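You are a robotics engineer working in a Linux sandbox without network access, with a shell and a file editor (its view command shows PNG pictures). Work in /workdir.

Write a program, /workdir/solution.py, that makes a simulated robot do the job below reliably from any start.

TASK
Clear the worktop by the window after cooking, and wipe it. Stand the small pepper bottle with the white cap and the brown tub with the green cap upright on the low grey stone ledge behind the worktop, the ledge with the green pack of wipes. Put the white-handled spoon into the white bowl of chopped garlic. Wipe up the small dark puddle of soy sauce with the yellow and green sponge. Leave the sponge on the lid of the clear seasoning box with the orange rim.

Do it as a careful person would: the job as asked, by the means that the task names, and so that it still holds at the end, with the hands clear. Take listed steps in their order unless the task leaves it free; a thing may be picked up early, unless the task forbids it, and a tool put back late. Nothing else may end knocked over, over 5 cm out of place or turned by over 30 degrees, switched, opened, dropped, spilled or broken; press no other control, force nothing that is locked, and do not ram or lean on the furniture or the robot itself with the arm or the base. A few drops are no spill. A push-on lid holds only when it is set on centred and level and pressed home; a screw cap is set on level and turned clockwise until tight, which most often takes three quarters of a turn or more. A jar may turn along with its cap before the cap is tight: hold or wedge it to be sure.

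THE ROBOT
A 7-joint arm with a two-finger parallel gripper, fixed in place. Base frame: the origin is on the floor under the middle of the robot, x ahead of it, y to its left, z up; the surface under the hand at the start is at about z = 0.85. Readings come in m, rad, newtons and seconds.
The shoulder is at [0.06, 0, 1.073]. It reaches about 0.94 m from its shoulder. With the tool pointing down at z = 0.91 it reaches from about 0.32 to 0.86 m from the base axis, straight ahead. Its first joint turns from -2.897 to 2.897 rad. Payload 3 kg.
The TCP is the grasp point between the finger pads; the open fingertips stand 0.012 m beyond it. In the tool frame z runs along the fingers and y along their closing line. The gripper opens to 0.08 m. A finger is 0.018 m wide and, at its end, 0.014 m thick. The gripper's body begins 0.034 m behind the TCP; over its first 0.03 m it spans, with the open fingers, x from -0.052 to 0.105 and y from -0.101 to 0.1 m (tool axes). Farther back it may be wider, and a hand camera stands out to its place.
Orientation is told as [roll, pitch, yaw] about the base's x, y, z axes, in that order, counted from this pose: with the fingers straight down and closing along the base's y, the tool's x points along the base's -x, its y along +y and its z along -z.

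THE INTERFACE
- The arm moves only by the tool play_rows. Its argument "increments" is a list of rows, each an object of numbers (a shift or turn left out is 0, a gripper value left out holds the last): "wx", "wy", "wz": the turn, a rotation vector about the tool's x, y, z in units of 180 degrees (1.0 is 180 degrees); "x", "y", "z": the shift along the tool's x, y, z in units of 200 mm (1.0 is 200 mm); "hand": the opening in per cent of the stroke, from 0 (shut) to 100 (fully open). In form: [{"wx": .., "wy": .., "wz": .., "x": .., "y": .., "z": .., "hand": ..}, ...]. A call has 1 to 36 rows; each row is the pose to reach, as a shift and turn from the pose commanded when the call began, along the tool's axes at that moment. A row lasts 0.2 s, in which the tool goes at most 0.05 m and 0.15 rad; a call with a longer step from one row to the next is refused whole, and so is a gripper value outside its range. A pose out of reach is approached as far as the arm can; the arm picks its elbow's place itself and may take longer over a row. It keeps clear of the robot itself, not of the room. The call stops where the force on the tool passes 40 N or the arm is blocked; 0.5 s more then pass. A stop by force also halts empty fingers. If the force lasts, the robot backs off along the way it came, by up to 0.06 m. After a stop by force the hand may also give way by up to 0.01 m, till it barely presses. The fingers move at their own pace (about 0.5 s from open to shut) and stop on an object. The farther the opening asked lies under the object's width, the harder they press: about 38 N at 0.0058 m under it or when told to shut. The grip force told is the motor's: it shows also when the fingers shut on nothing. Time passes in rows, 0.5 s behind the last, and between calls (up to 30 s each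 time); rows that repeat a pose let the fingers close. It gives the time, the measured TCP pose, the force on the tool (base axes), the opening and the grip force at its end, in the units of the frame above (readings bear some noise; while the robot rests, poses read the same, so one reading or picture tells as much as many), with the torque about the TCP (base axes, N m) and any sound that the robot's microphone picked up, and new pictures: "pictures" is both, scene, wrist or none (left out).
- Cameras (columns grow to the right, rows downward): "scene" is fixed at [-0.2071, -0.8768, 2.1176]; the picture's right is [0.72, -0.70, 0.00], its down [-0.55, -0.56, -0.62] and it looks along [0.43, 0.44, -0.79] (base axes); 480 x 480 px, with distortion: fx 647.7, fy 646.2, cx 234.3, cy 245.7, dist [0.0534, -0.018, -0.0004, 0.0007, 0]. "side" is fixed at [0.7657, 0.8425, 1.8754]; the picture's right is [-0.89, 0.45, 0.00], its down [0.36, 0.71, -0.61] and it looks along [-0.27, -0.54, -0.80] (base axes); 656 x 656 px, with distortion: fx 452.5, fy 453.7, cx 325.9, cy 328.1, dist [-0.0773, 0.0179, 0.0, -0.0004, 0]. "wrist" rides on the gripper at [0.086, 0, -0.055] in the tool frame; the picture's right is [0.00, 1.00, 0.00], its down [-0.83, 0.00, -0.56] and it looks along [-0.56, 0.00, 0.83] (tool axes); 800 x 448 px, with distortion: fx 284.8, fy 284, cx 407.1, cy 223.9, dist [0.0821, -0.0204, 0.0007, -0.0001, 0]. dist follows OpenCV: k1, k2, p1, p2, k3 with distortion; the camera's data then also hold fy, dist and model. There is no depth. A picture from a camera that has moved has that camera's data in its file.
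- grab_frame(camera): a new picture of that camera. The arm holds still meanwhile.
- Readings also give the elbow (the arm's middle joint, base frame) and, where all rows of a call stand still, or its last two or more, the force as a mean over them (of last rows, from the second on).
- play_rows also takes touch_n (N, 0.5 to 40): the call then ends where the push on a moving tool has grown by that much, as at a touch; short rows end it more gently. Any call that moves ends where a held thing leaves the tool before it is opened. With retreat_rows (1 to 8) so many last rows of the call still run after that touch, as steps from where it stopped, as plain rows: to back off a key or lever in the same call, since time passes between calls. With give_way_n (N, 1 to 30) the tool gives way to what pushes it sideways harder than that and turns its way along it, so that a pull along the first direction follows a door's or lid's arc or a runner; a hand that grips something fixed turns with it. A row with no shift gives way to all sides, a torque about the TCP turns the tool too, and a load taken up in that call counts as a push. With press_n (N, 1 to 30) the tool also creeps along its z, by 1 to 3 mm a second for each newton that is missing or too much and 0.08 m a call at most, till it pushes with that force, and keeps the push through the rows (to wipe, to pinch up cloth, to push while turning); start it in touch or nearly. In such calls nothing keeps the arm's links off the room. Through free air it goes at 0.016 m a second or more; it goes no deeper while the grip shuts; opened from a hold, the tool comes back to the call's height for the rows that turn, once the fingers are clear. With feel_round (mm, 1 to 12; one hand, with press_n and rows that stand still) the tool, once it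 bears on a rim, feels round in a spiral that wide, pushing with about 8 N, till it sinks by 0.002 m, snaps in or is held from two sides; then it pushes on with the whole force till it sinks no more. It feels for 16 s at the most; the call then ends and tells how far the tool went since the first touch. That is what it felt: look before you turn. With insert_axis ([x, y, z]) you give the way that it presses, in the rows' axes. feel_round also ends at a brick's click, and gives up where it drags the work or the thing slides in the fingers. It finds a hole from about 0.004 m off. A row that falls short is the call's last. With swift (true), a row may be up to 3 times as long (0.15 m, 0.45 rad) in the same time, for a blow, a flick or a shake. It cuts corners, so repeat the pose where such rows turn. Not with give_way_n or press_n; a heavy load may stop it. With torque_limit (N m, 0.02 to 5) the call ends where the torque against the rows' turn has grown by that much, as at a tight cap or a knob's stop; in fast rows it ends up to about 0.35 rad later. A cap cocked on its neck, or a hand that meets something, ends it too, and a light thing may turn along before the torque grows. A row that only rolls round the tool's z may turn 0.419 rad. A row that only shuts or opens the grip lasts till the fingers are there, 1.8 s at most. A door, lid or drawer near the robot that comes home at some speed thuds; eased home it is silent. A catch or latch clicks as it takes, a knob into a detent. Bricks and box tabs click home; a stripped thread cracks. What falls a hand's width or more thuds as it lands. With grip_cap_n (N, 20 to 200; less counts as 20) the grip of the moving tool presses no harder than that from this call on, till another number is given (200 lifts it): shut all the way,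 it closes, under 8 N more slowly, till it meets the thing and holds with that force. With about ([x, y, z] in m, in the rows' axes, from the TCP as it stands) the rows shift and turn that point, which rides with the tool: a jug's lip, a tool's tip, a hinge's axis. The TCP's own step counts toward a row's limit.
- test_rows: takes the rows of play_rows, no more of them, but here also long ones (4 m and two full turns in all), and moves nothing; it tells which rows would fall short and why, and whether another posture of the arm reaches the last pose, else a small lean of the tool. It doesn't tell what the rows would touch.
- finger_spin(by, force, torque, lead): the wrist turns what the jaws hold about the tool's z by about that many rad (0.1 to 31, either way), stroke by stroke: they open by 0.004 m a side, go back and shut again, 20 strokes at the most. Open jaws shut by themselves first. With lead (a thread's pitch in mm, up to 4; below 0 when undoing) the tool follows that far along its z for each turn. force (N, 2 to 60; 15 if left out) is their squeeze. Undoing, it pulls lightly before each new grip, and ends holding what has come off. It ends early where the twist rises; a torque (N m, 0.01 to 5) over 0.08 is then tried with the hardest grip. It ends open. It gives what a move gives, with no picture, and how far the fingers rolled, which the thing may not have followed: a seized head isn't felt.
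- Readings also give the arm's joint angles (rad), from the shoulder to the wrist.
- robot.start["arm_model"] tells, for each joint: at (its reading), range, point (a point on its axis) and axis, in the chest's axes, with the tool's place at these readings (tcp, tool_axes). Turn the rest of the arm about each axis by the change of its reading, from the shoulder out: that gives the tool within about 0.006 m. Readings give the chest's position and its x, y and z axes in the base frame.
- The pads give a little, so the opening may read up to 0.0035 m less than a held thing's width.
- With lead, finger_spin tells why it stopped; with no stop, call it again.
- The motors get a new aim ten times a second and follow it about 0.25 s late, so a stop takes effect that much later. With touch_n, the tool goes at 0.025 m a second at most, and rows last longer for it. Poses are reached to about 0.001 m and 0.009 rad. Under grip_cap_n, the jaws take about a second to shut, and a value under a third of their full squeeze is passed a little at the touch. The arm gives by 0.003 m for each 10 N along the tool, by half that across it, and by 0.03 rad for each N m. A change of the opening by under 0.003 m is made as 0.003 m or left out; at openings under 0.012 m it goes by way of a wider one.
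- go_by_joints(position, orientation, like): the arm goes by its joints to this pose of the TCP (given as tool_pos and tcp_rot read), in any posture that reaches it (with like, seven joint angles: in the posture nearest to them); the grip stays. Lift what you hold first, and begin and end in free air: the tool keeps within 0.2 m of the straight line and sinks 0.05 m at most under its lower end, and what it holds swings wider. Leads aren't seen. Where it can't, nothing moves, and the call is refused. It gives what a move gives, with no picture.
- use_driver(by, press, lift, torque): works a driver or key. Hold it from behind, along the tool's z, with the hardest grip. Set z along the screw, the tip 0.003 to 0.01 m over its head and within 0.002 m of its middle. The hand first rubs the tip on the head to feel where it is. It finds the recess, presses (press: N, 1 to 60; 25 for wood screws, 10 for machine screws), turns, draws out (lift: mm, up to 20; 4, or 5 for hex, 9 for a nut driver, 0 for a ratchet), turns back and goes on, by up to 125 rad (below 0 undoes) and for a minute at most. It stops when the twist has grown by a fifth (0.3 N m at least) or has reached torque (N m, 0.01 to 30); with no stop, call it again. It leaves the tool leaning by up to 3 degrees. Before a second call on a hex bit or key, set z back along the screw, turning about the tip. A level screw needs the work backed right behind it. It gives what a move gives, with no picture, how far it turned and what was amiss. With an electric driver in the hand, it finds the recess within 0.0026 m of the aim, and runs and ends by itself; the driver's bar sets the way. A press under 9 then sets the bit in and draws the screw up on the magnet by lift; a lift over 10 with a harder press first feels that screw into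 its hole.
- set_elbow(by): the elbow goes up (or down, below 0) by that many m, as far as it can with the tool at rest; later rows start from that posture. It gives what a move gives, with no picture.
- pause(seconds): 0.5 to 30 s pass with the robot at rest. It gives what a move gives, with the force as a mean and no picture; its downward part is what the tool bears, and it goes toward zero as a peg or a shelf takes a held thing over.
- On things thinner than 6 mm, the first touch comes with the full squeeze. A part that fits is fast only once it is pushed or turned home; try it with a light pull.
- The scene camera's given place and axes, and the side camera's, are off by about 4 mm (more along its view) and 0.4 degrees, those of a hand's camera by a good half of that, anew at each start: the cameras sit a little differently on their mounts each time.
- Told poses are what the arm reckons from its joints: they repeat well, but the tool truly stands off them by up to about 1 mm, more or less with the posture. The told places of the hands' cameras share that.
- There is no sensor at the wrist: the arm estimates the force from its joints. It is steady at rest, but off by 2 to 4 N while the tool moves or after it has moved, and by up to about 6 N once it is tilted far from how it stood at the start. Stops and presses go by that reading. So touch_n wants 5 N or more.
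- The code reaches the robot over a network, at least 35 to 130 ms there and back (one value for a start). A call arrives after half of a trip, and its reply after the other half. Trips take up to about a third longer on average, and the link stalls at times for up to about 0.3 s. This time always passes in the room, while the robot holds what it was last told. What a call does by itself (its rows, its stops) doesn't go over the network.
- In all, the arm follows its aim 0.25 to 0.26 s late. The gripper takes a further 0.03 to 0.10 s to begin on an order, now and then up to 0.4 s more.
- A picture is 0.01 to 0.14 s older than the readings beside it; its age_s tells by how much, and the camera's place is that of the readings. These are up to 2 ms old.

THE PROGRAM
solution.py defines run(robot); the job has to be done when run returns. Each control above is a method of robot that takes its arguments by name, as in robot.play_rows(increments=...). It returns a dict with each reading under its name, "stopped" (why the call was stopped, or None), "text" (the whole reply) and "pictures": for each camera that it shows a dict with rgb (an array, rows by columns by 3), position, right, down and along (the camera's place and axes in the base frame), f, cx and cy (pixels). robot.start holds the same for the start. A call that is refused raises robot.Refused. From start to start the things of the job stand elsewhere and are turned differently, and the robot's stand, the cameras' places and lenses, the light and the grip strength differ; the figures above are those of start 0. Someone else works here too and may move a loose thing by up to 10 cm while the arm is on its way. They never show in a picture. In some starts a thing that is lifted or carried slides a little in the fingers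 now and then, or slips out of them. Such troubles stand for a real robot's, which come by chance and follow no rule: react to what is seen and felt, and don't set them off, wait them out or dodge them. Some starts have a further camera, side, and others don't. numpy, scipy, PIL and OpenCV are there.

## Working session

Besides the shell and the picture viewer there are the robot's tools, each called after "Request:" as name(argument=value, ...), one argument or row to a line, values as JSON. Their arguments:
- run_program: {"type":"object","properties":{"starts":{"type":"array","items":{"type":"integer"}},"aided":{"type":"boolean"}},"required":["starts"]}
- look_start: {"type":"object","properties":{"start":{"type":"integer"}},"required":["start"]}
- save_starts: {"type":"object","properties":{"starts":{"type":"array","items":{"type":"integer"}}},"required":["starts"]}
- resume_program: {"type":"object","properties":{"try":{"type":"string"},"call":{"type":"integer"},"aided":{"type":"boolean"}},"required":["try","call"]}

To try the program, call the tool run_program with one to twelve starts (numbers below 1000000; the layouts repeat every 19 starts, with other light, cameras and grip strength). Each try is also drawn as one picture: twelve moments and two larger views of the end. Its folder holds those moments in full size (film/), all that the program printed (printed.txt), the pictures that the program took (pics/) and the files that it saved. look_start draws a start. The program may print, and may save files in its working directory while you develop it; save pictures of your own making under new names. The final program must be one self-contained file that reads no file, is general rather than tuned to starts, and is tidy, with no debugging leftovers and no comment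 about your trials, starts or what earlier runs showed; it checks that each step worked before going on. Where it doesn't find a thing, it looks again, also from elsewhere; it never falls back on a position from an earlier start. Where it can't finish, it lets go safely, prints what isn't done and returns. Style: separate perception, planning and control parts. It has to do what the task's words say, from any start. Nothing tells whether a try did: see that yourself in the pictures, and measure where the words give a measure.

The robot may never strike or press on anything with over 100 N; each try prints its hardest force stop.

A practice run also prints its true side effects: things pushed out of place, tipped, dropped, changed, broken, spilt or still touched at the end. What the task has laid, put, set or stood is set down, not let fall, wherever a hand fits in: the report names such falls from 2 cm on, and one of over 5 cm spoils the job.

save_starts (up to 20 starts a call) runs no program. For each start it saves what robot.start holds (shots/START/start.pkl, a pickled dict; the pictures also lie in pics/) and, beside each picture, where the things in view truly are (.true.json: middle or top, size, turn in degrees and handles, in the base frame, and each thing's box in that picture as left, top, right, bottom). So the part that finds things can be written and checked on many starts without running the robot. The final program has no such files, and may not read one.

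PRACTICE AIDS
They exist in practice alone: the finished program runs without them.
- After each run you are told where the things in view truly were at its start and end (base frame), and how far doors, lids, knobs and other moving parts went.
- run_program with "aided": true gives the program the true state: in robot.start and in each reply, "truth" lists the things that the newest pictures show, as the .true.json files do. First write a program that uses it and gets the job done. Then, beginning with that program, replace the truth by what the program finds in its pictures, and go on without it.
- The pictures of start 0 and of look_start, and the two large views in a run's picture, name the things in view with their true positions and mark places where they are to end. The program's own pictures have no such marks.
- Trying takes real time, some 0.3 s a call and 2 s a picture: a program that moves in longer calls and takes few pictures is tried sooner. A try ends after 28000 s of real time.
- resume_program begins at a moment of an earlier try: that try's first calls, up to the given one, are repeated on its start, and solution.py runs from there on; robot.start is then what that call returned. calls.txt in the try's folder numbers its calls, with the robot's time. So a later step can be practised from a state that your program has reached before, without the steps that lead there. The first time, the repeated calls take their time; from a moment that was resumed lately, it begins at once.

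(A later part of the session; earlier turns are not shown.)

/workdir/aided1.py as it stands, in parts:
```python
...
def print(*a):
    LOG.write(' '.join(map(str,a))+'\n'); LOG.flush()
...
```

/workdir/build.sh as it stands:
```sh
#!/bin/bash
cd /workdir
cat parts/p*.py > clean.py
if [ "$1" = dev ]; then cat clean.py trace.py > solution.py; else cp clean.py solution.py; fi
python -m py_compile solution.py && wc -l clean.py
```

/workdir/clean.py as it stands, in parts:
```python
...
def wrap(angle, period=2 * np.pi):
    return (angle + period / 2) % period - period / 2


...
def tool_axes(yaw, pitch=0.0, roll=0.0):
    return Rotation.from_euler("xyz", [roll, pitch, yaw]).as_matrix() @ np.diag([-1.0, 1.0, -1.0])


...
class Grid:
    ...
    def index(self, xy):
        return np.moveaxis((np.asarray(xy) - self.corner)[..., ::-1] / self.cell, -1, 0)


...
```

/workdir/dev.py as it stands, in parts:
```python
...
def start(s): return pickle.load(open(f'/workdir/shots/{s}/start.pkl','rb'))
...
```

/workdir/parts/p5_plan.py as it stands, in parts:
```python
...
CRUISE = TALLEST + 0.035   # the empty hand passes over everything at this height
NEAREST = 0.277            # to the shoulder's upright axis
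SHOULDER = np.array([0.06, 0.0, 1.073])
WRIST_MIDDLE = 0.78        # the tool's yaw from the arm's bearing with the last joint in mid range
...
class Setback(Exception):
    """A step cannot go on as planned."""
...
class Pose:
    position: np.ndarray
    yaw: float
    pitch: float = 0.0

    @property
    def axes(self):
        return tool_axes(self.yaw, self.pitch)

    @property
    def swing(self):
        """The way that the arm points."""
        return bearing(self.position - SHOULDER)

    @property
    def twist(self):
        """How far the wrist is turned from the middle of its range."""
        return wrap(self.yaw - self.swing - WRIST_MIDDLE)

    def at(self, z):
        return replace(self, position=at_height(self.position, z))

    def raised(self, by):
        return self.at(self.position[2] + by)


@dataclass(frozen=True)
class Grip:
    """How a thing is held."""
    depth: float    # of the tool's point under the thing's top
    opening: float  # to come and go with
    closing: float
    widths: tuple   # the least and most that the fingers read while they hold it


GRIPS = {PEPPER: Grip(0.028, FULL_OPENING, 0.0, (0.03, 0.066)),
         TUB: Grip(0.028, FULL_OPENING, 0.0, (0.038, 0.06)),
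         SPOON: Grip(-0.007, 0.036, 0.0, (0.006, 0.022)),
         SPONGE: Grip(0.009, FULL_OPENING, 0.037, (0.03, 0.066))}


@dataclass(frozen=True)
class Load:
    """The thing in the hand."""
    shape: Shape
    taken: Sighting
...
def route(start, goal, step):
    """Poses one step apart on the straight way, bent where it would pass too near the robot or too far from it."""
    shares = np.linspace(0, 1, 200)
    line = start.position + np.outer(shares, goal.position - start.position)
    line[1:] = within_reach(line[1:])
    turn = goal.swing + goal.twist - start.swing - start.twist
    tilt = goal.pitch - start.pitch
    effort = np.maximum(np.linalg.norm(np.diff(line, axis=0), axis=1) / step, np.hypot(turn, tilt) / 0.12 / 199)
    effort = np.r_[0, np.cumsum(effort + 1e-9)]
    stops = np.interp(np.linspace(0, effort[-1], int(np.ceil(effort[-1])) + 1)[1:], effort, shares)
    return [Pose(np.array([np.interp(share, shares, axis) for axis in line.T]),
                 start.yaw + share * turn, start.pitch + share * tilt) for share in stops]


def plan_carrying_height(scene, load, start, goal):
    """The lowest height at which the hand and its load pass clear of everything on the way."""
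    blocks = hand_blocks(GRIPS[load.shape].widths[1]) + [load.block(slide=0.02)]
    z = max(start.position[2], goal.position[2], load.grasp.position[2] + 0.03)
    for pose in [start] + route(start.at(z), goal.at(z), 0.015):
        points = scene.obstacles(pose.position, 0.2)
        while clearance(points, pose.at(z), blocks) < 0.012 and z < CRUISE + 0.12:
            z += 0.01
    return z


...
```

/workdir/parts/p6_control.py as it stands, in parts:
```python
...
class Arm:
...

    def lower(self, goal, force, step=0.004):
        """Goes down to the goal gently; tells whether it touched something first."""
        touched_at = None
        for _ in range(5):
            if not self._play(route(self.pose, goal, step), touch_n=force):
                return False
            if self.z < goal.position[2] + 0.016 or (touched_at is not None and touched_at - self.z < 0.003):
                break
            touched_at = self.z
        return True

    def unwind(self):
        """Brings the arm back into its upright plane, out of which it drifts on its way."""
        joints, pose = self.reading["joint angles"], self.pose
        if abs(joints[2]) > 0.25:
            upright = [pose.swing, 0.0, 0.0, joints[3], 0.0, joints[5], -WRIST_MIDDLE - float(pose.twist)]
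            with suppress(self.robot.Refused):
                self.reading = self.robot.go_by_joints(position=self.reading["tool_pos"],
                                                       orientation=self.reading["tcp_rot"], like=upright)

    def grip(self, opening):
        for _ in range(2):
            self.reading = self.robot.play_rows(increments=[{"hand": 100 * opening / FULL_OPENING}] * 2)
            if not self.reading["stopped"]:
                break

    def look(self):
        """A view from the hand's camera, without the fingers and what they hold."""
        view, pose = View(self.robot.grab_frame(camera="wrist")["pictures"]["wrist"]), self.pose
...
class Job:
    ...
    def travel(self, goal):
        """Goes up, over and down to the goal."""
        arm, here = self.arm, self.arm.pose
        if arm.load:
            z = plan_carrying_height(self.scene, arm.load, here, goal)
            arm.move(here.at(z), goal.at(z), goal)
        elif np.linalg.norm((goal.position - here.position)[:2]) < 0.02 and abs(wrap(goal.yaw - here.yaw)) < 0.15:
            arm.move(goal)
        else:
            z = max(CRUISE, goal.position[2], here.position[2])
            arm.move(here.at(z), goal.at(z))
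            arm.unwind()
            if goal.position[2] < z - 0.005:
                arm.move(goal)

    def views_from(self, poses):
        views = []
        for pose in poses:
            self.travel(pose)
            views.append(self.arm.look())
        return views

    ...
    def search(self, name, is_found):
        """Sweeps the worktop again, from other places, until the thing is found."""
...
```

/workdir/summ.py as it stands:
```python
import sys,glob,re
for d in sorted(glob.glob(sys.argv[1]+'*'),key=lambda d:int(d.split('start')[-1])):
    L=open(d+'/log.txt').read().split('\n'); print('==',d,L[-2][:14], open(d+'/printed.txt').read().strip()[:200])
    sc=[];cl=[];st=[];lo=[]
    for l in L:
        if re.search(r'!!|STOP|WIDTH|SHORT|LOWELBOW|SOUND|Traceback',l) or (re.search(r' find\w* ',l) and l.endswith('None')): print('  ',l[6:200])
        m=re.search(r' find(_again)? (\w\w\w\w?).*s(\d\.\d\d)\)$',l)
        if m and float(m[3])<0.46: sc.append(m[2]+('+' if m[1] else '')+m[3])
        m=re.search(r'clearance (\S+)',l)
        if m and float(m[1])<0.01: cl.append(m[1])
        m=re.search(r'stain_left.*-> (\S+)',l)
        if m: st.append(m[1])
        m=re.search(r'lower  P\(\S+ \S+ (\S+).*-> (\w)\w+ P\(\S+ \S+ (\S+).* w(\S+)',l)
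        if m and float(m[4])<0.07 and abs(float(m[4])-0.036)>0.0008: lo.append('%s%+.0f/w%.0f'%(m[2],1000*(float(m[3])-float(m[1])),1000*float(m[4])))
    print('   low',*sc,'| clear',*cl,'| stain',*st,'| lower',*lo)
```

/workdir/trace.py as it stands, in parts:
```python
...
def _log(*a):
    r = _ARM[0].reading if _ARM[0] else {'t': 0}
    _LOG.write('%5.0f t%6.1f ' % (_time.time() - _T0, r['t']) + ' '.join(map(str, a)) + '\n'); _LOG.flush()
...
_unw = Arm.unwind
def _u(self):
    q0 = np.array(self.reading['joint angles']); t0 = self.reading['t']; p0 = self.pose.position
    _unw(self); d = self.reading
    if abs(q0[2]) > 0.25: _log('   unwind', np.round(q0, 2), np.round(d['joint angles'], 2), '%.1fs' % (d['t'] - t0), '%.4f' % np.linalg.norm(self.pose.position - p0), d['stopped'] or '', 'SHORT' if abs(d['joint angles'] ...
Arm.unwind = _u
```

```bash
cd /workdir && python - <<'E'
import re
p='parts/p5_plan.py'; s=open(p).read()
s=s.replace('''NEAREST = 0.277            # to''','''NEAREST = 0.285            # to''')
s=s.replace('''    pitch: float = 0.0

    @property
    def axes(self):
        return tool_axes(self.yaw, self.pitch)
''','''    pitch: float = 0.0
    roll: float = 0.0

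    @property
    def axes(self):
        return tool_axes(self.yaw, self.pitch, self.roll)
''')
old=s[s.index("    turn = goal.swing + goal.twist - start.swing - start.twist\n"):s.index("def plan_carrying_height")]
new='''    angles = np.array([start.yaw, start.pitch, start.roll])
    turns = np.array([goal.swing + goal.twist - start.swing - start.twist,
                      goal.pitch - start.pitch, goal.roll - start.roll])
    effort = np.maximum(np.linalg.norm(np.diff(line, axis=0), axis=1) / step, np.linalg.norm(turns) / 0.12 / 199)
    effort = np.r_[0, np.cumsum(effort + 1e-9)]
    stops = np.interp(np.linspace(0, effort[-1], int(np.ceil(effort[-1])) + 1)[1:], effort, shares)
    return [Pose(np.array([np.interp(share, shares, axis) for axis in line.T]), *(angles + share * turns))
            for share in stops]


'''
s=s.replace(old,new)
open(p,'w').write(s)

p='parts/p6_control.py'; s=open(p).read()
old=s[s.index("    @property\n    def pose(self):"):s.index("    def lower(self, goal")]
new='''    @property
    def pose(self):
        return Pose(np.array(self.reading["tool_pos"], float), *self.reading["tcp_rot"][::-1])

    @property
    def z(self):
        return self.reading["tool_pos"][2]

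    @property
    def stride(self):
        return 0.025 if self.load else 0.04

    def holds(self, shape):
        least, most = GRIPS[shape].widths
        return least < self.reading["grip_width"] < most and self.reading["grip_force"] > 2.5

    def _check_load(self):
        if self.load and not self.holds(self.load.shape):
            self.lost, self.load = self.load, None
            raise Setback(f"the {self.lost.shape.name} slipped out of the fingers")

    def _check_stop(self):
        if self.reading["stopped"]:
            raise Setback(f"the arm was stopped: {self.reading['stopped']}")

    def _play(self, poses, **options):
        """Goes through the poses, or as far as it gets before it is stopped."""
        for first in range(0, len(poses), 36):
            here, part = self.pose, poses[first:first + 36]
            rows = [dict(zip(("x", "y", "z", "wx", "wy", "wz"),
                             np.r_[(pose.position - here.position) @ here.axes / 0.2,
                                   Rotation.from_matrix(here.axes.T @ pose.axes).as_rotvec() / np.pi].tolist()))
                    for pose in part]
            try:
                self.reading = self.robot.play_rows(increments=rows, **options)
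            except self.robot.Refused as refusal:
                raise Setback(f"a move was refused: {refusal}") from refusal
            self._check_load()
            if self.reading["stopped"]:
                return
            if np.linalg.norm(self.pose.position - part[-1].position) > 0.03:
                raise Setback("the arm fell short")

    def move(self, *goals, step=None, **options):
        poses = [self.pose]
        for goal in goals:
            poses += route(poses[-1], goal, step or self.stride)
        self._play(poses[1:], **options)
        self._check_stop()

    def cross(self, goal):
        """Goes through free air in short legs, so that the elbow never drifts far to the side."""
        self.unwind()
        poses = route(self.pose, goal, self.stride)
        for leg in np.array_split(poses, -(-len(poses) // 9)):
            self._play(leg)
            self._check_stop()
            self.unwind()

'''
s=s.replace(old,new)
s=s.replace('''            if not self._play(route(self.pose, goal, step), touch_n=force):
                return False
''','''            self._play(route(self.pose, goal, step), touch_n=force)
            if not self.reading["stopped"]:
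                return False
''')
old=s[s.index("    def unwind(self):"):s.index("    def grip(self, opening):")]
new='''    def unwind(self):
        """Brings the arm back into its upright plane, bit by bit, so that the tool hardly stirs."""
        for _ in range(4):
            joints, pose = np.array(self.reading["joint angles"]), self.pose
            if abs(joints[2]) < 0.25:
                return
            upright = [pose.swing, joints[1], 0.0, joints[3], 0.0, joints[5], -WRIST_MIDDLE - pose.twist]
            like = joints + (upright - joints) * min(1.0, 0.45 / abs(joints[2]))
            try:
                self.reading = self.robot.go_by_joints(position=self.reading["tool_pos"],
                                                       orientation=self.reading["tcp_rot"], like=like.tolist())
            except self.robot.Refused:
                return
            self._check_load()
            self._check_stop()

'''
s=s.replace(old,new)
old=s[s.index("        if arm.load:\n            z = plan_carrying_height"):s.index("    def views_from")]
new='''        if arm.load:
            z = plan_carrying_height(self.scene, arm.load, here, goal)
        elif np.linalg.norm((goal.position - here.position)[:2]) < 0.02 and abs(wrap(goal.yaw - here.yaw)) < 0.15:
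            return arm.move(goal)
        else:
            z = max(CRUISE, goal.position[2], here.position[2])
        if z > arm.z + 0.005:
            arm.move(here.at(z))
        arm.cross(goal.at(z))
        if z > goal.position[2] + 0.005:
            arm.move(goal)

'''
s=s.replace(old,new)
open(p,'w').write(s)

p='trace.py'; s=open(p).read()
s=s.replace("""    _unw(self); d = self.reading
""","""    try: _unw(self)
    except Setback as e: _log('  !! unwind', e); raise
    d = self.reading
""").replace("'SHORT' if abs(d['joint angles'][2]) > 0.2 else ''","'SHORT' if abs(d['joint angles'][2]) > 0.25 else '', 'LOAD' if self.load else ''")
open(p,'w').write(s)
E
./build.sh dev; python t13.py 2>&1 | cut -c1-220 | tail -62
```

```text
1220 clean.py
start12 
  pepper(0.02 -0.11 0.931 y75 tw0.3 c18) (0.29 -0.10 0.966 y32 tw-0.4 c31) h1.10 
  tub(-0.07 0.22 0.915 y105 tw0.0 c37) (0.20 0.30 0.950 y92 tw0.1 c38) h0.99 
  spoon(0.05 0.00 0.946 y112 tw0.7 c27)  gl(0.01 -0.33 1.068 y30 tw0.1 c27) (0.05 -0.29 0.935 y150 tw2.0 c45) h1.02 True 
  sponge(-0.07 -0.63 0.873 y-28 tw-0.2 c68) (-0.08 -0.39 0.873 y62 tw0.9 c14) (-0.07 -0.53 0.873 y62 tw1.2 c14) h0.91 (-0.00 0.00 0.955 y60 tw-0.3 c55) 1s
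start13 
  pepper(-0.01 -0.11 0.931 y90 tw0.7 c34) (0.20 0.28 0.966 y91 tw0.2 c40) h1.08 
  tub(-0.07 0.14 0.915 y75 tw-0.1 c19) (0.30 -0.04 0.950 y61 tw0.1 c31) h1.05 
  spoon(-0.06 -0.00 0.946 y27 tw-0.7 c98)  gl(-0.07 -0.18 1.068 y15 tw-0.4 c98) (-0.06 -0.18 0.927 y-75 tw-2.0 c62) h1.01 True 
  sponge(-0.04 -0.71 0.873 y-27 tw-0.3 c20) (-0.07 -0.53 0.873 y76 tw1.3 c12) (-0.08 -0.41 0.873 y76 tw1.2 c12) h0.91 (-0.00 0.00 0.955 y75 tw0.2 c46) 2s
start14 
  pepper(0.01 -0.11 0.931 y90 tw0.8 c20) (0.29 -0.10 0.966 y31 tw-0.2 c24) h1.11 
  tub(-0.03 0.22 0.915 y120 tw0.5 c35) (0.20 0.28 0.950 y91 tw0.2 c27) h0.99 
  spoon(0.02 0.01 0.946 y-17 tw-1.3 c37) flip gl(0.02 -0.16 1.068 y-15 tw-0.9 c37) (0.04 -0.18 0.928 y60 tw0.5 c50) h1.01 True 
  sponge(-0.06 -0.75 0.873 y-18 tw0.1 c45) (-0.08 -0.39 0.873 y61 tw1.1 c19) (-0.07 -0.53 0.873 y61 tw1.3 c19) h0.91 (0.00 -0.00 0.955 y60 tw-0.0 c42) 1s
start15 
  pepper(-0.03 -0.13 0.931 y90 tw0.7 c36) (0.31 -0.10 0.966 y32 tw-0.3 c31) h1.11 
  tub(-0.07 0.15 0.915 y90 tw-0.0 c19) (0.20 0.30 0.950 y92 tw0.1 c29) h1.04 
  spoon(-0.07 -0.02 0.946 y30 tw-0.7 c109)  gl(-0.02 -0.20 1.068 y15 tw-0.3 c109) (0.01 -0.20 0.925 y-90 tw-2.2 c51) h1.01 True 
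  sponge(-0.08 -0.69 0.873 y15 tw0.6 c68) (-0.07 -0.52 0.873 y17 tw0.5 c8) (-0.07 -0.45 0.873 y17 tw0.4 c8) h0.91 (-0.00 0.00 0.955 y30 tw-0.7 c52) 1s
start16 
  pepper(0.02 -0.12 0.931 y60 tw0.4 c11) (0.29 -0.10 0.966 y32 tw-0.2 c33) h1.10 
  tub(-0.04 0.20 0.915 y75 tw-0.1 c25) (0.20 0.28 0.950 y62 tw-0.2 c36) h1.03 
  spoon(0.02 0.04 0.946 y103 tw0.8 c33) flip gl(-0.06 -0.19 1.068 y0 tw-0.4 c33) (-0.03 -0.20 0.938 y75 tw0.9 c104) h1.02 True 
  sponge(-0.07 -0.58 0.873 y-50 tw-0.6 c57) (-0.07 -0.52 0.873 y77 tw1.6 c12) (-0.08 -0.42 0.873 y77 tw1.5 c12) h0.91 (-0.00 0.00 0.955 y75 tw0.4 c49) 1s
start17 
  pepper(-0.01 -0.11 0.931 y90 tw0.7 c25) (0.29 -0.10 0.966 y31 tw-0.3 c28) h1.10 
  tub(-0.04 0.22 0.915 y90 tw0.0 c35) (0.20 0.28 0.950 y91 tw0.2 c36) h0.99 
  spoon(0.03 -0.04 0.946 y-9 tw-1.2 c55) flip gl(0.02 -0.19 1.068 y-15 tw-0.9 c55) (0.05 -0.21 0.941 y60 tw0.4 c62) h1.02 True 
  sponge(-0.04 -0.57 0.873 y-32 tw-0.5 c25) (-0.07 -0.53 0.873 y61 tw1.1 c16) (-0.08 -0.41 0.873 y61 tw0.9 c16) h0.91 (0.00 -0.00 0.955 y60 tw-0.1 c54) 1s
start18 
  pepper(-0.03 -0.12 0.931 y75 tw0.7 c23) (0.29 -0.10 0.966 y32 tw-0.2 c26) h1.11 
  tub(-0.07 0.17 0.915 y60 tw-0.4 c28) (0.20 0.28 0.950 y62 tw-0.2 c28) h1.04 
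  spoon(0.03 0.04 0.946 y48 tw-0.2 c40) flip gl(-0.07 -0.16 1.068 y0 tw-0.5 c40) (-0.04 -0.17 0.933 y75 tw0.8 c73) h1.01 True 
  sponge(-0.09 -0.67 0.873 y-51 tw-0.5 c40) (-0.07 -0.53 0.873 y62 tw1.3 c12) (-0.08 -0.40 0.873 y62 tw1.2 c12) h0.91 (-0.00 -0.00 0.955 y60 tw0.1 c41) 1s
start19 
  pepper(0.01 -0.14 0.931 y90 tw1.1 c24) (0.28 -0.10 0.966 y31 tw-0.1 c27) h1.10 
  tub(-0.03 0.18 0.915 y135 tw1.1 c23) (0.20 0.30 0.950 y61 tw-0.2 c42) h1.02 
  spoon(0.01 -0.01 0.946 y91 tw0.8 c19)  gl(-0.01 -0.21 1.068 y0 tw-0.3 c19) (0.00 -0.21 0.938 y-90 tw-1.8 c69) h1.08 True 
  sponge(-0.06 -0.70 0.873 y-69 tw-0.8 c37) (-0.08 -0.53 0.873 y61 tw1.3 c18) (-0.08 -0.43 0.873 y61 tw1.2 c18) h0.91 (-0.00 -0.00 0.955 y60 tw0.3 c41) 1s
start21 
  pepper(0.02 -0.11 0.931 y105 tw1.1 c11) (0.29 -0.10 0.966 y32 tw-0.2 c29) h1.11 
  tub(-0.05 0.18 0.915 y45 tw-0.8 c25) (0.20 0.28 0.950 y62 tw-0.3 c25) h1.04 
  spoon(0.03 0.04 0.946 y56 tw-0.2 c37) flip gl(0.02 -0.35 1.068 y30 tw0.4 c37) (0.03 -0.20 0.932 y60 tw0.5 c67) h1.01 True 
  sponge(-0.09 -0.62 0.873 y-53 tw-0.6 c29) (-0.07 -0.52 0.873 y62 tw1.3 c12) (-0.08 -0.40 0.873 y62 tw1.2 c12) h0.91 (-0.00 0.00 0.955 y60 tw-0.1 c44) 1s
start22 
  pepper(0.01 -0.12 0.931 y75 tw0.7 c33) (0.28 -0.03 0.966 y61 tw0.3 c28) h1.10 
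  tub(-0.07 0.17 0.915 y60 tw-0.4 c23) (0.20 0.29 0.950 y61 tw-0.2 c33) h1.03 
  spoon(0.04 0.03 0.946 y79 tw0.4 c34)  gl(0.00 -0.18 1.068 y0 tw-0.5 c34) (0.01 -0.19 0.947 y-90 tw-2.0 c72) h1.09 True 
  sponge(-0.06 -0.67 0.873 y10 tw0.5 c64) (-0.07 -0.53 0.873 y61 tw1.3 c11) (-0.07 -0.40 0.873 y61 tw1.1 c11) h0.91 (0.00 0.01 0.955 y60 tw0.1 c54) 1s
start26 
  pepper(0.07 -0.11 0.931 y60 tw0.3 c5) (0.29 -0.10 0.966 y32 tw-0.2 c31) h1.10 
  tub(-0.02 0.19 0.915 y30 tw-0.9 c27) (0.20 0.28 0.950 y92 tw0.3 c32) h1.04 
  spoon(-0.02 0.04 0.946 y-54 tw-2.1 c48)  gl(-0.06 -0.11 1.068 y-15 tw-1.0 c48) (-0.09 -0.12 0.939 y-75 tw-2.0 c34) h1.02 True 
  sponge(-0.04 -0.67 0.873 y-12 tw0.0 c26) (-0.07 -0.39 0.873 y-43 tw-0.8 c19) (-0.07 -0.53 0.873 y-43 tw-0.6 c19) h0.94 (0.00 -0.00 0.955 y0 tw-1.0 c53) 1s
start29 
  pepper(0.02 -0.12 0.931 y75 tw0.1 c12) (0.29 -0.10 0.966 y32 tw-0.5 c29) h1.11 
  tub(-0.07 0.21 0.915 y105 tw-0.1 c36) (0.20 0.28 0.950 y92 tw-0.0 c27) h1.01 
  spoon(-0.02 0.00 0.946 y152 tw1.1 c52)  gl(0.04 -0.17 1.068 y-180 tw2.1 c52) (0.05 -0.34 0.930 y105 tw1.3 c24) h1.02 True 
  sponge(-0.07 -0.71 0.873 y-8 tw0.2 c67) (-0.04 -0.41 0.873 y62 tw0.9 c14) (-0.07 -0.53 0.873 y62 tw1.2 c14) h0.91 (-0.00 -0.00 0.955 y60 tw-0.5 c41) 1s
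```

```bash
cd /workdir && python - <<'E'
import glob,re,numpy as np
for f in sorted(glob.glob('runs/0[01]*/log.txt')):
    last={}
    for l in open(f):
        k=re.search(r' (find|find_again) (seasoning box|\S+) .*-> S\((\S+) (\S+) (\S+)',l)
        if k:
            p=np.array(k.groups()[2:],float); n=k[2]
            if n in last and 0.012<np.linalg.norm((p-last[n])[:2])<0.13: print(f[5:18],l[6:14],k[1],n,last[n],p)
            last[n]=p
E
```

```text
010_start6/lo t 167.8  find spoon [0.383 0.057 0.933] [0.37  0.064 0.94 ]
```

Request:
run_program(
  starts=[55,48,58,59,60,61],
)

```text
start 55: the program ran to its end; ended at 283 s after 175 calls; force stops 0; side effects: none; picture: runs/015_start55/film.png
truly, at the start (base frame, m): white pepper bottle middle [0.339, 0.34, 0.903], turned -138.0 degrees; stone ledge top [0.325, 0.792, 0.885], turned -45.0 degrees; chicken powder tub middle [0.08, 0.551, 0.895], turned 35.0 degrees; white-handled spoon middle [0.279, 0.39, 0.94], turned -144.0 degrees; white bowl middle [0.474, 0.228, 0.884], turned 26.0 degrees; sponge middle [0.648, -0.009, 0.866]; seasoning box top top [0.268, 0.419, 0.932], turned -45.0 degrees; lid middle [0.339, 0.34, 0.951], turned -138.0 degrees; seasoning box lid middle [0.268, 0.419, 0.93], turned to -0.0 degrees (shut 0.0, open 105.0); salt cup middle [0.261, 0.365, 0.889], turned -45.0 degrees; seasoning box clasp middle [0.338, 0.488, 0.935], turned to 88.0 degrees (shut 0.0, open 90.0); pepper cup middle [0.217, 0.409, 0.889], turned -45.0 degrees; little plastic spoon middle [0.265, 0.415, 0.886], turned -97.0 degrees; seasoning box middle [0.27, 0.421, 0.889], turned -45.0 degrees; sugar cup middle [0.317, 0.421, 0.889], turned -45.0 degrees; lid middle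 [0.438, 0.486, 0.973], turned -45.0 degrees
truly, at the end (base frame, m): white pepper bottle middle [0.538, 0.55, 0.938], turned 165.0 degrees; stone ledge top [0.325, 0.792, 0.885], turned -45.0 degrees; chicken powder tub middle [0.212, 0.753, 0.93], turned 35.0 degrees; white-handled spoon middle [0.465, 0.269, 0.914], turned -74.0 degrees; white bowl middle [0.474, 0.228, 0.884], turned 26.0 degrees; sponge middle [0.271, 0.42, 0.949]; seasoning box top top [0.268, 0.419, 0.932], turned -45.0 degrees; seasoning box lid middle [0.268, 0.419, 0.93], turned to -0.0 degrees (shut 0.0, open 105.0); seasoning box clasp middle [0.338, 0.488, 0.935], turned to 88.0 degrees (shut 0.0, open 90.0); lid middle [0.438, 0.486, 0.973], turned -45.0 degrees; stock cup middle [0.273, 0.465, 0.889], turned -45.0 degrees; sugar cup middle [0.317, 0.421, 0.889], turned -45.0 degrees; little plastic spoon middle [0.265, 0.415, 0.886], turned -97.0 degrees; seasoning box middle [0.27, 0.421, 0.889], turned -45.0 degrees; five-spice jar middle [0.438, 0.486, 0.933], turned -45.0 degrees; pepper cup middle [0.217, 0.409, 0.889], turned -45.0 degrees
truly, parts that move: seasoning box lid turns from 0 (shut) to 105 (open) degrees: -0 at the start, -0 to -0 on the way, -0 at the end; seasoning box clasp turns from 0 (shut) to 90 (open) degrees: 88 at the start, 88 to 88 on the way, 88 at the end; wipes pack lid turns from 0 (shut) to 150 (open) degrees: -0 at the start, -0 to -0 on the way, -0 at the end; light switch rocker turns from -7 (shut) to 7 (open) degrees: 7 at the start, 7 to 7 on the way, 7 at the end; narrow cupboard door turns from 0 (shut) to 108 (open) degrees: 0 at the start, 0 to 0 on the way, 0 at the end
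All done.

start 48: the program ran to its end; ended at 668 s after 358 calls; force stops 0; side effects: none; picture: runs/015_start48/film.png
truly, at the start (base frame, m): white pepper bottle middle [0.36, 0.14, 0.903], turned -90.0 degrees; stone ledge top [0.64, 0.48, 0.885], turned -90.0 degrees; chicken powder tub middle [0.27, 0.461, 0.895], turned 133.0 degrees; white-handled spoon middle [0.281, 0.282, 0.934], turned 152.0 degrees; white bowl middle [0.365, -0.004, 0.884], turned -2.0 degrees; sponge middle [0.267, -0.456, 0.866]; seasoning box top top [0.336, 0.256, 0.932], turned -90.0 degrees; lid middle [0.582, 0.004, 1.111], turned -125.0 degrees; soy sauce bottle middle [0.582, 0.004, 1.001], turned -125.0 degrees; light switch rocker middle [0.55, -0.106, 0.967], turned to 7.0 degrees (shut -7.0, open 7.0); lid middle [0.36, 0.14, 0.951], turned -90.0 degrees; lid middle [0.504, 0.183, 0.973], turned -90.0 degrees; starch bag middle [0.495, -0.172, 0.934], turned -87.0 degrees; five-spice jar middle [0.504, 0.183, 0.933], turned -90.0 degrees; crumpled tissue middle [0.409, -0.183, 0.872], its own corners [[0.377, -0.193, 0.854], [0.407, -0.193, 0.853], [0.459, -0.178, 0.851], [0.411, -0.151, 0.864]], 26% lying open; seasoning box clasp middle [0.434, 0.256, 0.935], turned to 88.0 degrees (shut 0.0, open 90.0)
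truly, at the end (base frame, m): white pepper bottle middle [0.625, 0.215, 0.938], turned -89.0 degrees; stone ledge top [0.64, 0.48, 0.885], turned -90.0 degrees; chicken powder tub middle [0.538, 0.534, 0.93], turned 119.0 degrees; white-handled spoon middle [0.376, -0.039, 0.917], turned 106.0 degrees; white bowl middle [0.364, -0.003, 0.884], turned -3.0 degrees; sponge middle [0.338, 0.258, 0.949]; seasoning box top top [0.336, 0.256, 0.932], turned -90.0 degrees; seasoning box lid middle [0.336, 0.256, 0.93], turned to -0.0 degrees (shut 0.0, open 105.0); seasoning box clasp middle [0.434, 0.256, 0.935], turned to 88.0 degrees (shut 0.0, open 90.0); lid middle [0.504, 0.183, 0.973], turned -90.0 degrees; stock cup middle [0.372, 0.286, 0.889], turned -90.0 degrees; little plastic spoon middle [0.331, 0.256, 0.886], turned -143.0 degrees; sugar cup middle [0.372, 0.224, 0.889], turned -90.0 degrees; seasoning box middle [0.339, 0.256, 0.889], turned -90.0 degrees; pepper cup middle [0.293, 0.286, 0.889], turned -90.0 degrees; salt cup middle [0.293, 0.224, 0.889], turned -90.0 degrees
truly, parts that move: light switch rocker turns from -7 (shut) to 7 (open) degrees: 7 at the start, 7 to 7 on the way, 7 at the end; seasoning box clasp turns from 0 (shut) to 90 (open) degrees: 88 at the start, 88 to 88 on the way, 88 at the end; seasoning box lid turns from 0 (shut) to 105 (open) degrees: -0 at the start, -0 to -0 on the way, -0 at the end; wipes pack lid turns from 0 (shut) to 150 (open) degrees: -0 at the start, -0 to -0 on the way, -0 at the end; narrow cupboard door turns from 0 (shut) to 108 (open) degrees: 0 at the start, 0 to 0 on the way, 0 at the end; hob power key slides from 0 (shut) to 2 (open) mm: -0 at the start, -0 to -0 on the way, -0 at the end
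All done.

start 58: the program ran to its end; ended at 283 s after 183 calls; force stops 0; side effects: none; picture: runs/015_start58/film.png
truly, at the start (base frame, m): white pepper bottle middle [0.46, -0.103, 0.903], turned -70.0 degrees; stone ledge top [0.74, 0.23, 0.885], turned -90.0 degrees; chicken powder tub middle [0.409, 0.236, 0.895], turned 53.0 degrees; white-handled spoon middle [0.394, 0.056, 0.934], turned 82.0 degrees; white bowl middle [0.403, -0.245, 0.884], turned 84.0 degrees; sponge middle [0.358, -0.649, 0.866]; seasoning box top top [0.436, 0.006, 0.932], turned -90.0 degrees; lid middle [0.409, 0.236, 0.935], turned 53.0 degrees; wipes pack lid middle [0.622, 0.146, 0.951], turned to -0.0 degrees (shut 0.0, open 150.0); wipes lid frame middle [0.622, 0.147, 0.947], turned -90.0 degrees; kitchen wipes pack middle [0.62, 0.147, 0.915]; seasoning box lid middle [0.436, 0.006, 0.93], turned to -0.0 degrees (shut 0.0, open 105.0); seasoning box clasp middle [0.534, 0.006, 0.935], turned to 88.0 degrees (shut 0.0, open 90.0); stock cup middle [0.472, 0.036, 0.889], turned -90.0 degrees; pepper cup middle [0.393, 0.036, 0.889], turned -90.0 degrees
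truly, at the end (base frame, m): white pepper bottle middle [0.726, -0.088, 0.938], turned -147.0 degrees; stone ledge top [0.74, 0.23, 0.885], turned -90.0 degrees; chicken powder tub middle [0.637, 0.288, 0.93], turned 13.0 degrees; white-handled spoon middle [0.391, -0.206, 0.914], turned -75.0 degrees; white bowl middle [0.403, -0.245, 0.884], turned 84.0 degrees; sponge middle [0.439, 0.007, 0.949]; seasoning box top top [0.436, 0.006, 0.932], turned -90.0 degrees; seasoning box lid middle [0.436, 0.006, 0.93], turned to -0.0 degrees (shut 0.0, open 105.0); seasoning box clasp middle [0.534, 0.006, 0.935], turned to 88.0 degrees (shut 0.0, open 90.0); lid middle [0.604, -0.066, 0.973], turned -90.0 degrees; sugar cup middle [0.472, -0.026, 0.889], turned -90.0 degrees; stock cup middle [0.472, 0.036, 0.889], turned -90.0 degrees; seasoning box middle [0.438, 0.006, 0.889], turned -90.0 degrees; salt cup middle [0.393, -0.026, 0.889], turned -90.0 degrees; five-spice jar middle [0.604, -0.066, 0.933], turned -90.0 degrees; pepper cup middle [0.393, 0.036, 0.889], turned -90.0 degrees
truly, parts that move: wipes pack lid turns from 0 (shut) to 150 (open) degrees: -0 at the start, -0 to -0 on the way, -0 at the end; seasoning box lid turns from 0 (shut) to 105 (open) degrees: -0 at the start, -0 to -0 on the way, -0 at the end; seasoning box clasp turns from 0 (shut) to 90 (open) degrees: 88 at the start, 88 to 88 on the way, 88 at the end; light switch rocker turns from -7 (shut) to 7 (open) degrees: 7 at the start, 7 to 7 on the way, 7 at the end; narrow cupboard door turns from 0 (shut) to 108 (open) degrees: 0 at the start, 0 to 0 on the way, 0 at the end; window handle turns from 0 (shut) to 90 (open) degrees: 0 at the start, 0 to 0 on the way, 0 at the end
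All done.

start 59: the program ran to its end; ended at 484 s after 292 calls; force stops 0; side effects: none; picture: runs/015_start59/film.png
truly, at the start (base frame, m): white pepper bottle middle [0.41, -0.01, 0.903], turned -90.0 degrees; stone ledge top [0.69, 0.33, 0.885], turned -90.0 degrees; chicken powder tub middle [0.344, 0.291, 0.895], turned -39.0 degrees; white-handled spoon middle [0.392, 0.109, 0.94], turned -123.0 degrees; white bowl middle [0.374, -0.167, 0.884], turned 112.0 degrees; sponge middle [0.299, -0.516, 0.866]; seasoning box top top [0.386, 0.106, 0.932], turned -90.0 degrees; lid middle [0.344, 0.291, 0.935], turned -39.0 degrees; wipes pack lid middle [0.572, 0.246, 0.951], turned to -0.0 degrees (shut 0.0, open 150.0); wipes lid frame middle [0.572, 0.247, 0.947], turned -90.0 degrees; seasoning box lid middle [0.386, 0.106, 0.93], turned to -0.0 degrees (shut 0.0, open 105.0); seasoning box clasp middle [0.484, 0.106, 0.935], turned to 88.0 degrees (shut 0.0, open 90.0); kitchen wipes pack middle [0.57, 0.247, 0.915]; stock cup middle [0.422, 0.136, 0.889], turned -90.0 degrees; pepper cup middle [0.343, 0.136, 0.889], turned -90.0 degrees; lid middle [0.554, 0.034, 0.973], turned -90.0 degrees
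truly, at the end (base frame, m): white pepper bottle middle [0.678, 0.005, 0.938], turned -156.0 degrees; stone ledge top [0.69, 0.33, 0.885], turned -90.0 degrees; chicken powder tub middle [0.584, 0.384, 0.93], turned -82.0 degrees; white-handled spoon middle [0.452, -0.071, 0.897], turned -120.0 degrees; white bowl middle [0.374, -0.167, 0.884], turned 112.0 degrees; sponge middle [0.387, 0.107, 0.949]; seasoning box top top [0.386, 0.106, 0.932], turned -90.0 degrees; seasoning box lid middle [0.386, 0.106, 0.93], turned to -0.0 degrees (shut 0.0, open 105.0); seasoning box clasp middle [0.484, 0.106, 0.935], turned to 88.0 degrees (shut 0.0, open 90.0); lid middle [0.554, 0.034, 0.973], turned -90.0 degrees; stock cup middle [0.422, 0.136, 0.889], turned -90.0 degrees; little plastic spoon middle [0.381, 0.106, 0.886], turned -142.0 degrees; sugar cup middle [0.422, 0.074, 0.889], turned -90.0 degrees; seasoning box middle [0.388, 0.106, 0.889], turned -90.0 degrees; pepper cup middle [0.343, 0.136, 0.889], turned -90.0 degrees; salt cup middle [0.343, 0.074, 0.889], turned -90.0 degrees
truly, parts that move: wipes pack lid turns from 0 (shut) to 150 (open) degrees: -0 at the start, -0 to -0 on the way, -0 at the end; seasoning box lid turns from 0 (shut) to 105 (open) degrees: -0 at the start, -0 to -0 on the way, -0 at the end; seasoning box clasp turns from 0 (shut) to 90 (open) degrees: 88 at the start, 88 to 88 on the way, 88 at the end; light switch rocker turns from -7 (shut) to 7 (open) degrees: 7 at the start, 7 to 7 on the way, 7 at the end; narrow cupboard door turns from 0 (shut) to 108 (open) degrees: 0 at the start, 0 to 0 on the way, 0 at the end
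Not done: put the spoon into the bowl (there is no room for the hand).

start 60: the program ran to its end; ended at 293 s after 181 calls; force stops 0; side effects: none; picture: runs/015_start60/film.png
truly, at the start (base frame, m): white pepper bottle middle [0.439, -0.069, 0.903], turned 156.0 degrees; stone ledge top [0.74, 0.28, 0.885], turned -90.0 degrees; chicken powder tub middle [0.366, 0.221, 0.895], turned 114.0 degrees; white-handled spoon middle [0.471, 0.125, 0.934], turned 78.0 degrees; white bowl middle [0.449, -0.221, 0.884], turned -14.0 degrees; sponge middle [0.377, -0.623, 0.866]; seasoning box top top [0.436, 0.056, 0.932], turned -90.0 degrees; lid middle [0.439, -0.069, 0.951], turned 156.0 degrees; crumpled tissue middle [0.509, -0.383, 0.872], its own corners [[0.477, -0.393, 0.854], [0.507, -0.393, 0.853], [0.559, -0.378, 0.851], [0.511, -0.351, 0.864]], 26% lying open; lid middle [0.682, -0.196, 1.111], turned -125.0 degrees; light switch rocker middle [0.651, -0.306, 0.967], turned to 7.0 degrees (shut -7.0, open 7.0); starch bag middle [0.595, -0.372, 0.934], turned -87.0 degrees; soy sauce bottle middle [0.682, -0.196, 1.001], turned -125.0 degrees; lid middle [0.565, -0.7, 1.117], turned -90.0 degrees
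truly, at the end (base frame, m): white pepper bottle middle [0.729, -0.058, 0.938], turned 118.0 degrees; stone ledge top [0.74, 0.28, 0.885], turned -90.0 degrees; chicken powder tub middle [0.635, 0.338, 0.93], turned 116.0 degrees; white-handled spoon middle [0.451, -0.174, 0.913], turned -89.0 degrees; white bowl middle [0.449, -0.221, 0.884], turned -14.0 degrees; sponge middle [0.439, 0.059, 0.949]; seasoning box top top [0.436, 0.056, 0.932], turned -90.0 degrees; seasoning box lid middle [0.436, 0.056, 0.93], turned to -0.0 degrees (shut 0.0, open 105.0); seasoning box clasp middle [0.534, 0.056, 0.935], turned to 88.0 degrees (shut 0.0, open 90.0); lid middle [0.604, -0.016, 0.973], turned -90.0 degrees; stock cup middle [0.472, 0.086, 0.889], turned -90.0 degrees; sugar cup middle [0.472, 0.024, 0.889], turned -90.0 degrees; little plastic spoon middle [0.431, 0.056, 0.886], turned -143.0 degrees; seasoning box middle [0.439, 0.057, 0.889], turned -90.0 degrees; five-spice jar middle [0.604, -0.016, 0.933], turned -90.0 degrees; pepper cup middle [0.393, 0.086, 0.889], turned -90.0 degrees
truly, parts that move: light switch rocker turns from -7 (shut) to 7 (open) degrees: 7 at the start, 7 to 7 on the way, 7 at the end; seasoning box lid turns from 0 (shut) to 105 (open) degrees: -0 at the start, -0 to -0 on the way, -0 at the end; seasoning box clasp turns from 0 (shut) to 90 (open) degrees: 88 at the start, 88 to 88 on the way, 88 at the end; wipes pack lid turns from 0 (shut) to 150 (open) degrees: -0 at the start, -0 to -0 on the way, -0 at the end; narrow cupboard door turns from 0 (shut) to 108 (open) degrees: 0 at the start, 0 to 0 on the way, 0 at the end; window handle turns from 0 (shut) to 90 (open) degrees: 0 at the start, 0 to 0 on the way, 0 at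 the end
All done.

start 61: the program ran to its end; ended at 301 s after 191 calls; force stops 0; side effects: none; picture: runs/015_start61/film.png
truly, at the start (base frame, m): white pepper bottle middle [0.266, 0.25, 0.903], turned 176.0 degrees; stone ledge top [0.254, 0.721, 0.885], turned -45.0 degrees; chicken powder tub middle [0.001, 0.462, 0.895], turned 2.0 degrees; white-handled spoon middle [0.197, 0.387, 0.939], turned 62.0 degrees; white bowl middle [0.369, 0.127, 0.884], turned 15.0 degrees; sponge middle [0.583, -0.165, 0.866]; seasoning box top top [0.198, 0.348, 0.932], turned -45.0 degrees; wipes pack lid middle [0.23, 0.578, 0.951], turned to -0.0 degrees (shut 0.0, open 150.0); wipes lid frame middle [0.229, 0.579, 0.947], turned -45.0 degrees; seasoning box clasp middle [0.267, 0.418, 0.935], turned to 88.0 degrees (shut 0.0, open 90.0); seasoning box lid middle [0.198, 0.348, 0.93], turned to -0.0 degrees (shut 0.0, open 105.0); lid middle [0.001, 0.462, 0.935], turned 2.0 degrees; kitchen wipes pack middle [0.228, 0.578, 0.915]; stock cup middle [0.202, 0.395, 0.889], turned -45.0 degrees; lid middle [0.368, 0.415, 0.973], turned -45.0 degrees; pepper cup middle [0.146, 0.339, 0.889], turned -45.0 degrees
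truly, at the end (base frame, m): white pepper bottle middle [0.475, 0.478, 0.938], turned 133.0 degrees; chicken powder tub middle [0.132, 0.697, 0.93], turned 1.0 degrees; white-handled spoon middle [0.337, 0.155, 0.914], turned -45.0 degrees; white bowl middle [0.369, 0.127, 0.884], turned 15.0 degrees; sponge middle [0.199, 0.347, 0.949]; seasoning box top top [0.198, 0.348, 0.932], turned -45.0 degrees; seasoning box lid middle [0.197, 0.348, 0.93], turned to -0.0 degrees (shut 0.0, open 105.0); seasoning box clasp middle [0.267, 0.418, 0.935], turned to 88.0 degrees (shut 0.0, open 90.0); lid middle [0.368, 0.415, 0.973], turned -45.0 degrees; little plastic spoon middle [0.194, 0.344, 0.886], turned -97.0 degrees; sugar cup middle [0.246, 0.351, 0.889], turned -45.0 degrees; stock cup middle [0.202, 0.395, 0.889], turned -45.0 degrees; seasoning box middle [0.199, 0.35, 0.889], turned -45.0 degrees; salt cup middle [0.19, 0.295, 0.889], turned -45.0 degrees; five-spice jar middle [0.368, 0.415, 0.933], turned -45.0 degrees; pepper cup middle [0.146, 0.339, 0.889], turned -45.0 degrees
truly, parts that move: wipes pack lid turns from 0 (shut) to 150 (open) degrees: -0 at the start, -0 to -0 on the way, -0 at the end; seasoning box clasp turns from 0 (shut) to 90 (open) degrees: 88 at the start, 88 to 88 on the way, 88 at the end; seasoning box lid turns from 0 (shut) to 105 (open) degrees: -0 at the start, -0 to -0 on the way, -0 at the end; light switch rocker turns from -7 (shut) to 7 (open) degrees: 7 at the start, 7 to 7 on the way, 7 at the end; narrow cupboard door turns from 0 (shut) to 108 (open) degrees: 0 at the start, 0 to 0 on the way, 0 at the end
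All done.
```

```bash
cd /workdir; python summ.py runs/015 | cut -c1-230; grep -h unwind runs/015*/log.txt | python -c "
import sys,re,numpy as np
v=[(abs(float(re.search(r'\[(.*?)\]',l)[1].split()[2])),'LOAD' in l) for l in sys.stdin if '[' in l]
print(len(v),sorted(v)[-12:])"
```

```text
== runs/015_start48  1896 t 668.2  All done.
   t 192.7    unwind [-0.62 -0.93 -0.26  2.58 -0.21  1.48 -0.09] [-0.62 -0.93 -0.26  2.58 -0.21  1.48 -0.09] 0.0s 0.0000  SHORT 
   t 192.7    unwind [-0.62 -0.93 -0.26  2.58 -0.21  1.48 -0.09] [-0.62 -0.93 -0.26  2.58 -0.21  1.48 -0.09] 0.0s 0.0000  SHORT 
   t 221.7    unwind [ 0.   -0.66 -0.81  3.03 -0.72  0.73 -1.19] [ 0.02 -0.66 -0.83  3.03 -0.74  0.74 -1.18] 3.0s 0.0004  SHORT LOAD
   t 381.9    unwind [-0.6  -0.94 -0.27  2.58 -0.22  1.48 -0.08] [-0.6  -0.94 -0.27  2.58 -0.22  1.48 -0.08] 0.0s 0.0000  SHORT 
   t 381.9    unwind [-0.6  -0.94 -0.27  2.58 -0.22  1.48 -0.08] [-0.6  -0.94 -0.27  2.58 -0.22  1.48 -0.08] 0.0s 0.0000  SHORT 
   t 411.1    unwind [-1.18 -0.65  0.8   3.03  0.72  0.72 -2.14] [-1.18 -0.64  0.8   3.03  0.71  0.72 -2.14] 3.0s 0.0002  SHORT LOAD
   t 595.9    unwind [-1.19 -0.65  0.8   3.03  0.72  0.72 -2.15] [-1.19 -0.65  0.8   3.03  0.71  0.73 -2.15] 3.0s 0.0003  SHORT LOAD
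   low pack0.44 seas+0.39 | clear | stain 0.125 0.087 0.096 0.093 0.082 0.079 0.080 0.078 0.042 | lower T+11/w54 T+11/w54 F+0/w15 T+11/w38 T+9/w38 T+8/w38 T+8/w38 F+1/w38 T+11/w38 T+10/w38
== runs/015_start55   804 t 283.1  All done.
   t  86.7   WIDTH 0.0451 > 0.0400 g39.9 P(0.540 0.553 1.102 y77 p-0 tw-0.3)
   low seas0.42 bowl+0.32 seas+0.38 | clear 0.002 | stain 0.035 | lower T+22/w40 T+12/w53 F+1/w14
== runs/015_start58   719 t 283.4  All done.
   t   8.1    unwind [ 2.09 -0.7  -0.26  2.17 -0.16  1.66  0.37] [ 2.09 -0.7  -0.26  2.17 -0.16  1.66  0.37] 0.0s 0.0000  SHORT 
   t   8.1    unwind [ 2.09 -0.7  -0.26  2.17 -0.16  1.66  0.37] [ 2.09 -0.7  -0.26  2.17 -0.16  1.66  0.37] 0.0s 0.0000  SHORT 
   t  87.9   WIDTH 0.0452 > 0.0429 g26.6 P(0.725 -0.093 1.011 y31 p0 tw-0.1)
   low seas+0.35 | clear 0.008 | stain 0.020 | lower T+18/w43 T+12/w53 F-1/w14 T+12/w38 T+10/w38
== runs/015_start59  1171 t 484.3  Not done: put the spoon into the bowl (there is no room for the hand).
   t   8.5    unwind [ 2.14 -0.72 -0.29  2.18 -0.19  1.66  0.4 ] [ 2.14 -0.72 -0.29  2.18 -0.19  1.66  0.4 ] 0.0s 0.0000  SHORT 
   t   8.5    unwind [ 2.14 -0.72 -0.29  2.18 -0.19  1.66  0.4 ] [ 2.14 -0.72 -0.29  2.18 -0.19  1.66  0.4 ] 0.0s 0.0000  SHORT 
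   t 192.2   STOP stopped in row 7: the held thing left the tool; the commanded pose is now the measured one P(0.415 -0.100 1.069 y60 p-19 tw0.5)
   t 192.2   WIDTH 0.0140 > 0.0000 g27.3 P(0.415 -0.100 1.069 y60 p-19 tw0.5)
   t 192.2   SOUND heard: thud
   t 233.0 find_again bowl S(0.372 -0.167 0.918 y0 p0 s0.75) 0.130 -> None
   t 234.9 find_again bowl S(0.372 -0.167 0.918 y0 p0 s0.75) 0.130 -> None
   t 237.4 find_again bowl S(0.372 -0.167 0.918 y0 p0 s0.75) 0.130 -> None
   t 290.0 find_again bowl S(0.372 -0.167 0.918 y0 p0 s0.75) 0.130 -> None
   t 292.0 find_again bowl S(0.372 -0.167 0.918 y0 p0 s0.75) 0.130 -> None
   t 294.5 find_again bowl S(0.372 -0.167 0.918 y0 p0 s0.75) 0.130 -> None
   t 377.5   !! plan_grasp there is no room for the hand
   low bowl+0.33 seas+0.38 | clear -0.002 -0.003 -0.004 -0.006 -0.006 | stain 0.012 | lower T+11/w46 T+12/w54 T+5/w12 T+5/w14 T+12/w39 T+11/w39
== runs/015_start60   798 t 293.2  All done.
   t  23.8    unwind [ 2.19 -0.74 -0.32  2.18 -0.22  1.67  0.43] [ 2.19 -0.74 -0.32  2.18 -0.22  1.67  0.43] 0.0s 0.0000  SHORT 
   t  23.8    unwind [ 2.19 -0.74 -0.32  2.18 -0.22  1.67  0.43] [ 2.19 -0.74 -0.32  2.18 -0.22  1.67  0.43] 0.0s 0.0000  SHORT 
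   low seas+0.36 | clear | stain 0.043 | lower T+13/w45 T+13/w54 F-1/w14 T+10/w38 T+8/w38
== runs/015_start61   790 t 300.7  All done.
   t 201.1    unwind [-0.02  0.01 -0.3   1.82  0.    1.31 -0.03] [-0.01  0.   -0.3   1.82  0.    1.31 -0.03] 4.9s 0.0004  SHORT 
   t 206.1    unwind [-0.01  0.   -0.3   1.82  0.    1.31 -0.03] [-0.01  0.   -0.3   1.82  0.    1.31 -0.03] 5.0s 0.0000  SHORT 
   low bowl+0.45 seas+0.40 | clear | stain 0.039 | lower T+12/w54 T+12/w53 F-1/w14 T+12/w38 T+7/w38
117 [(0.63, True), (0.63, True), (0.64, True), (0.64, True), (0.64, True), (0.64, True), (0.64, True), (0.64, True), (0.65, True), (0.8, True), (0.8, True), (0.81, True)]
```

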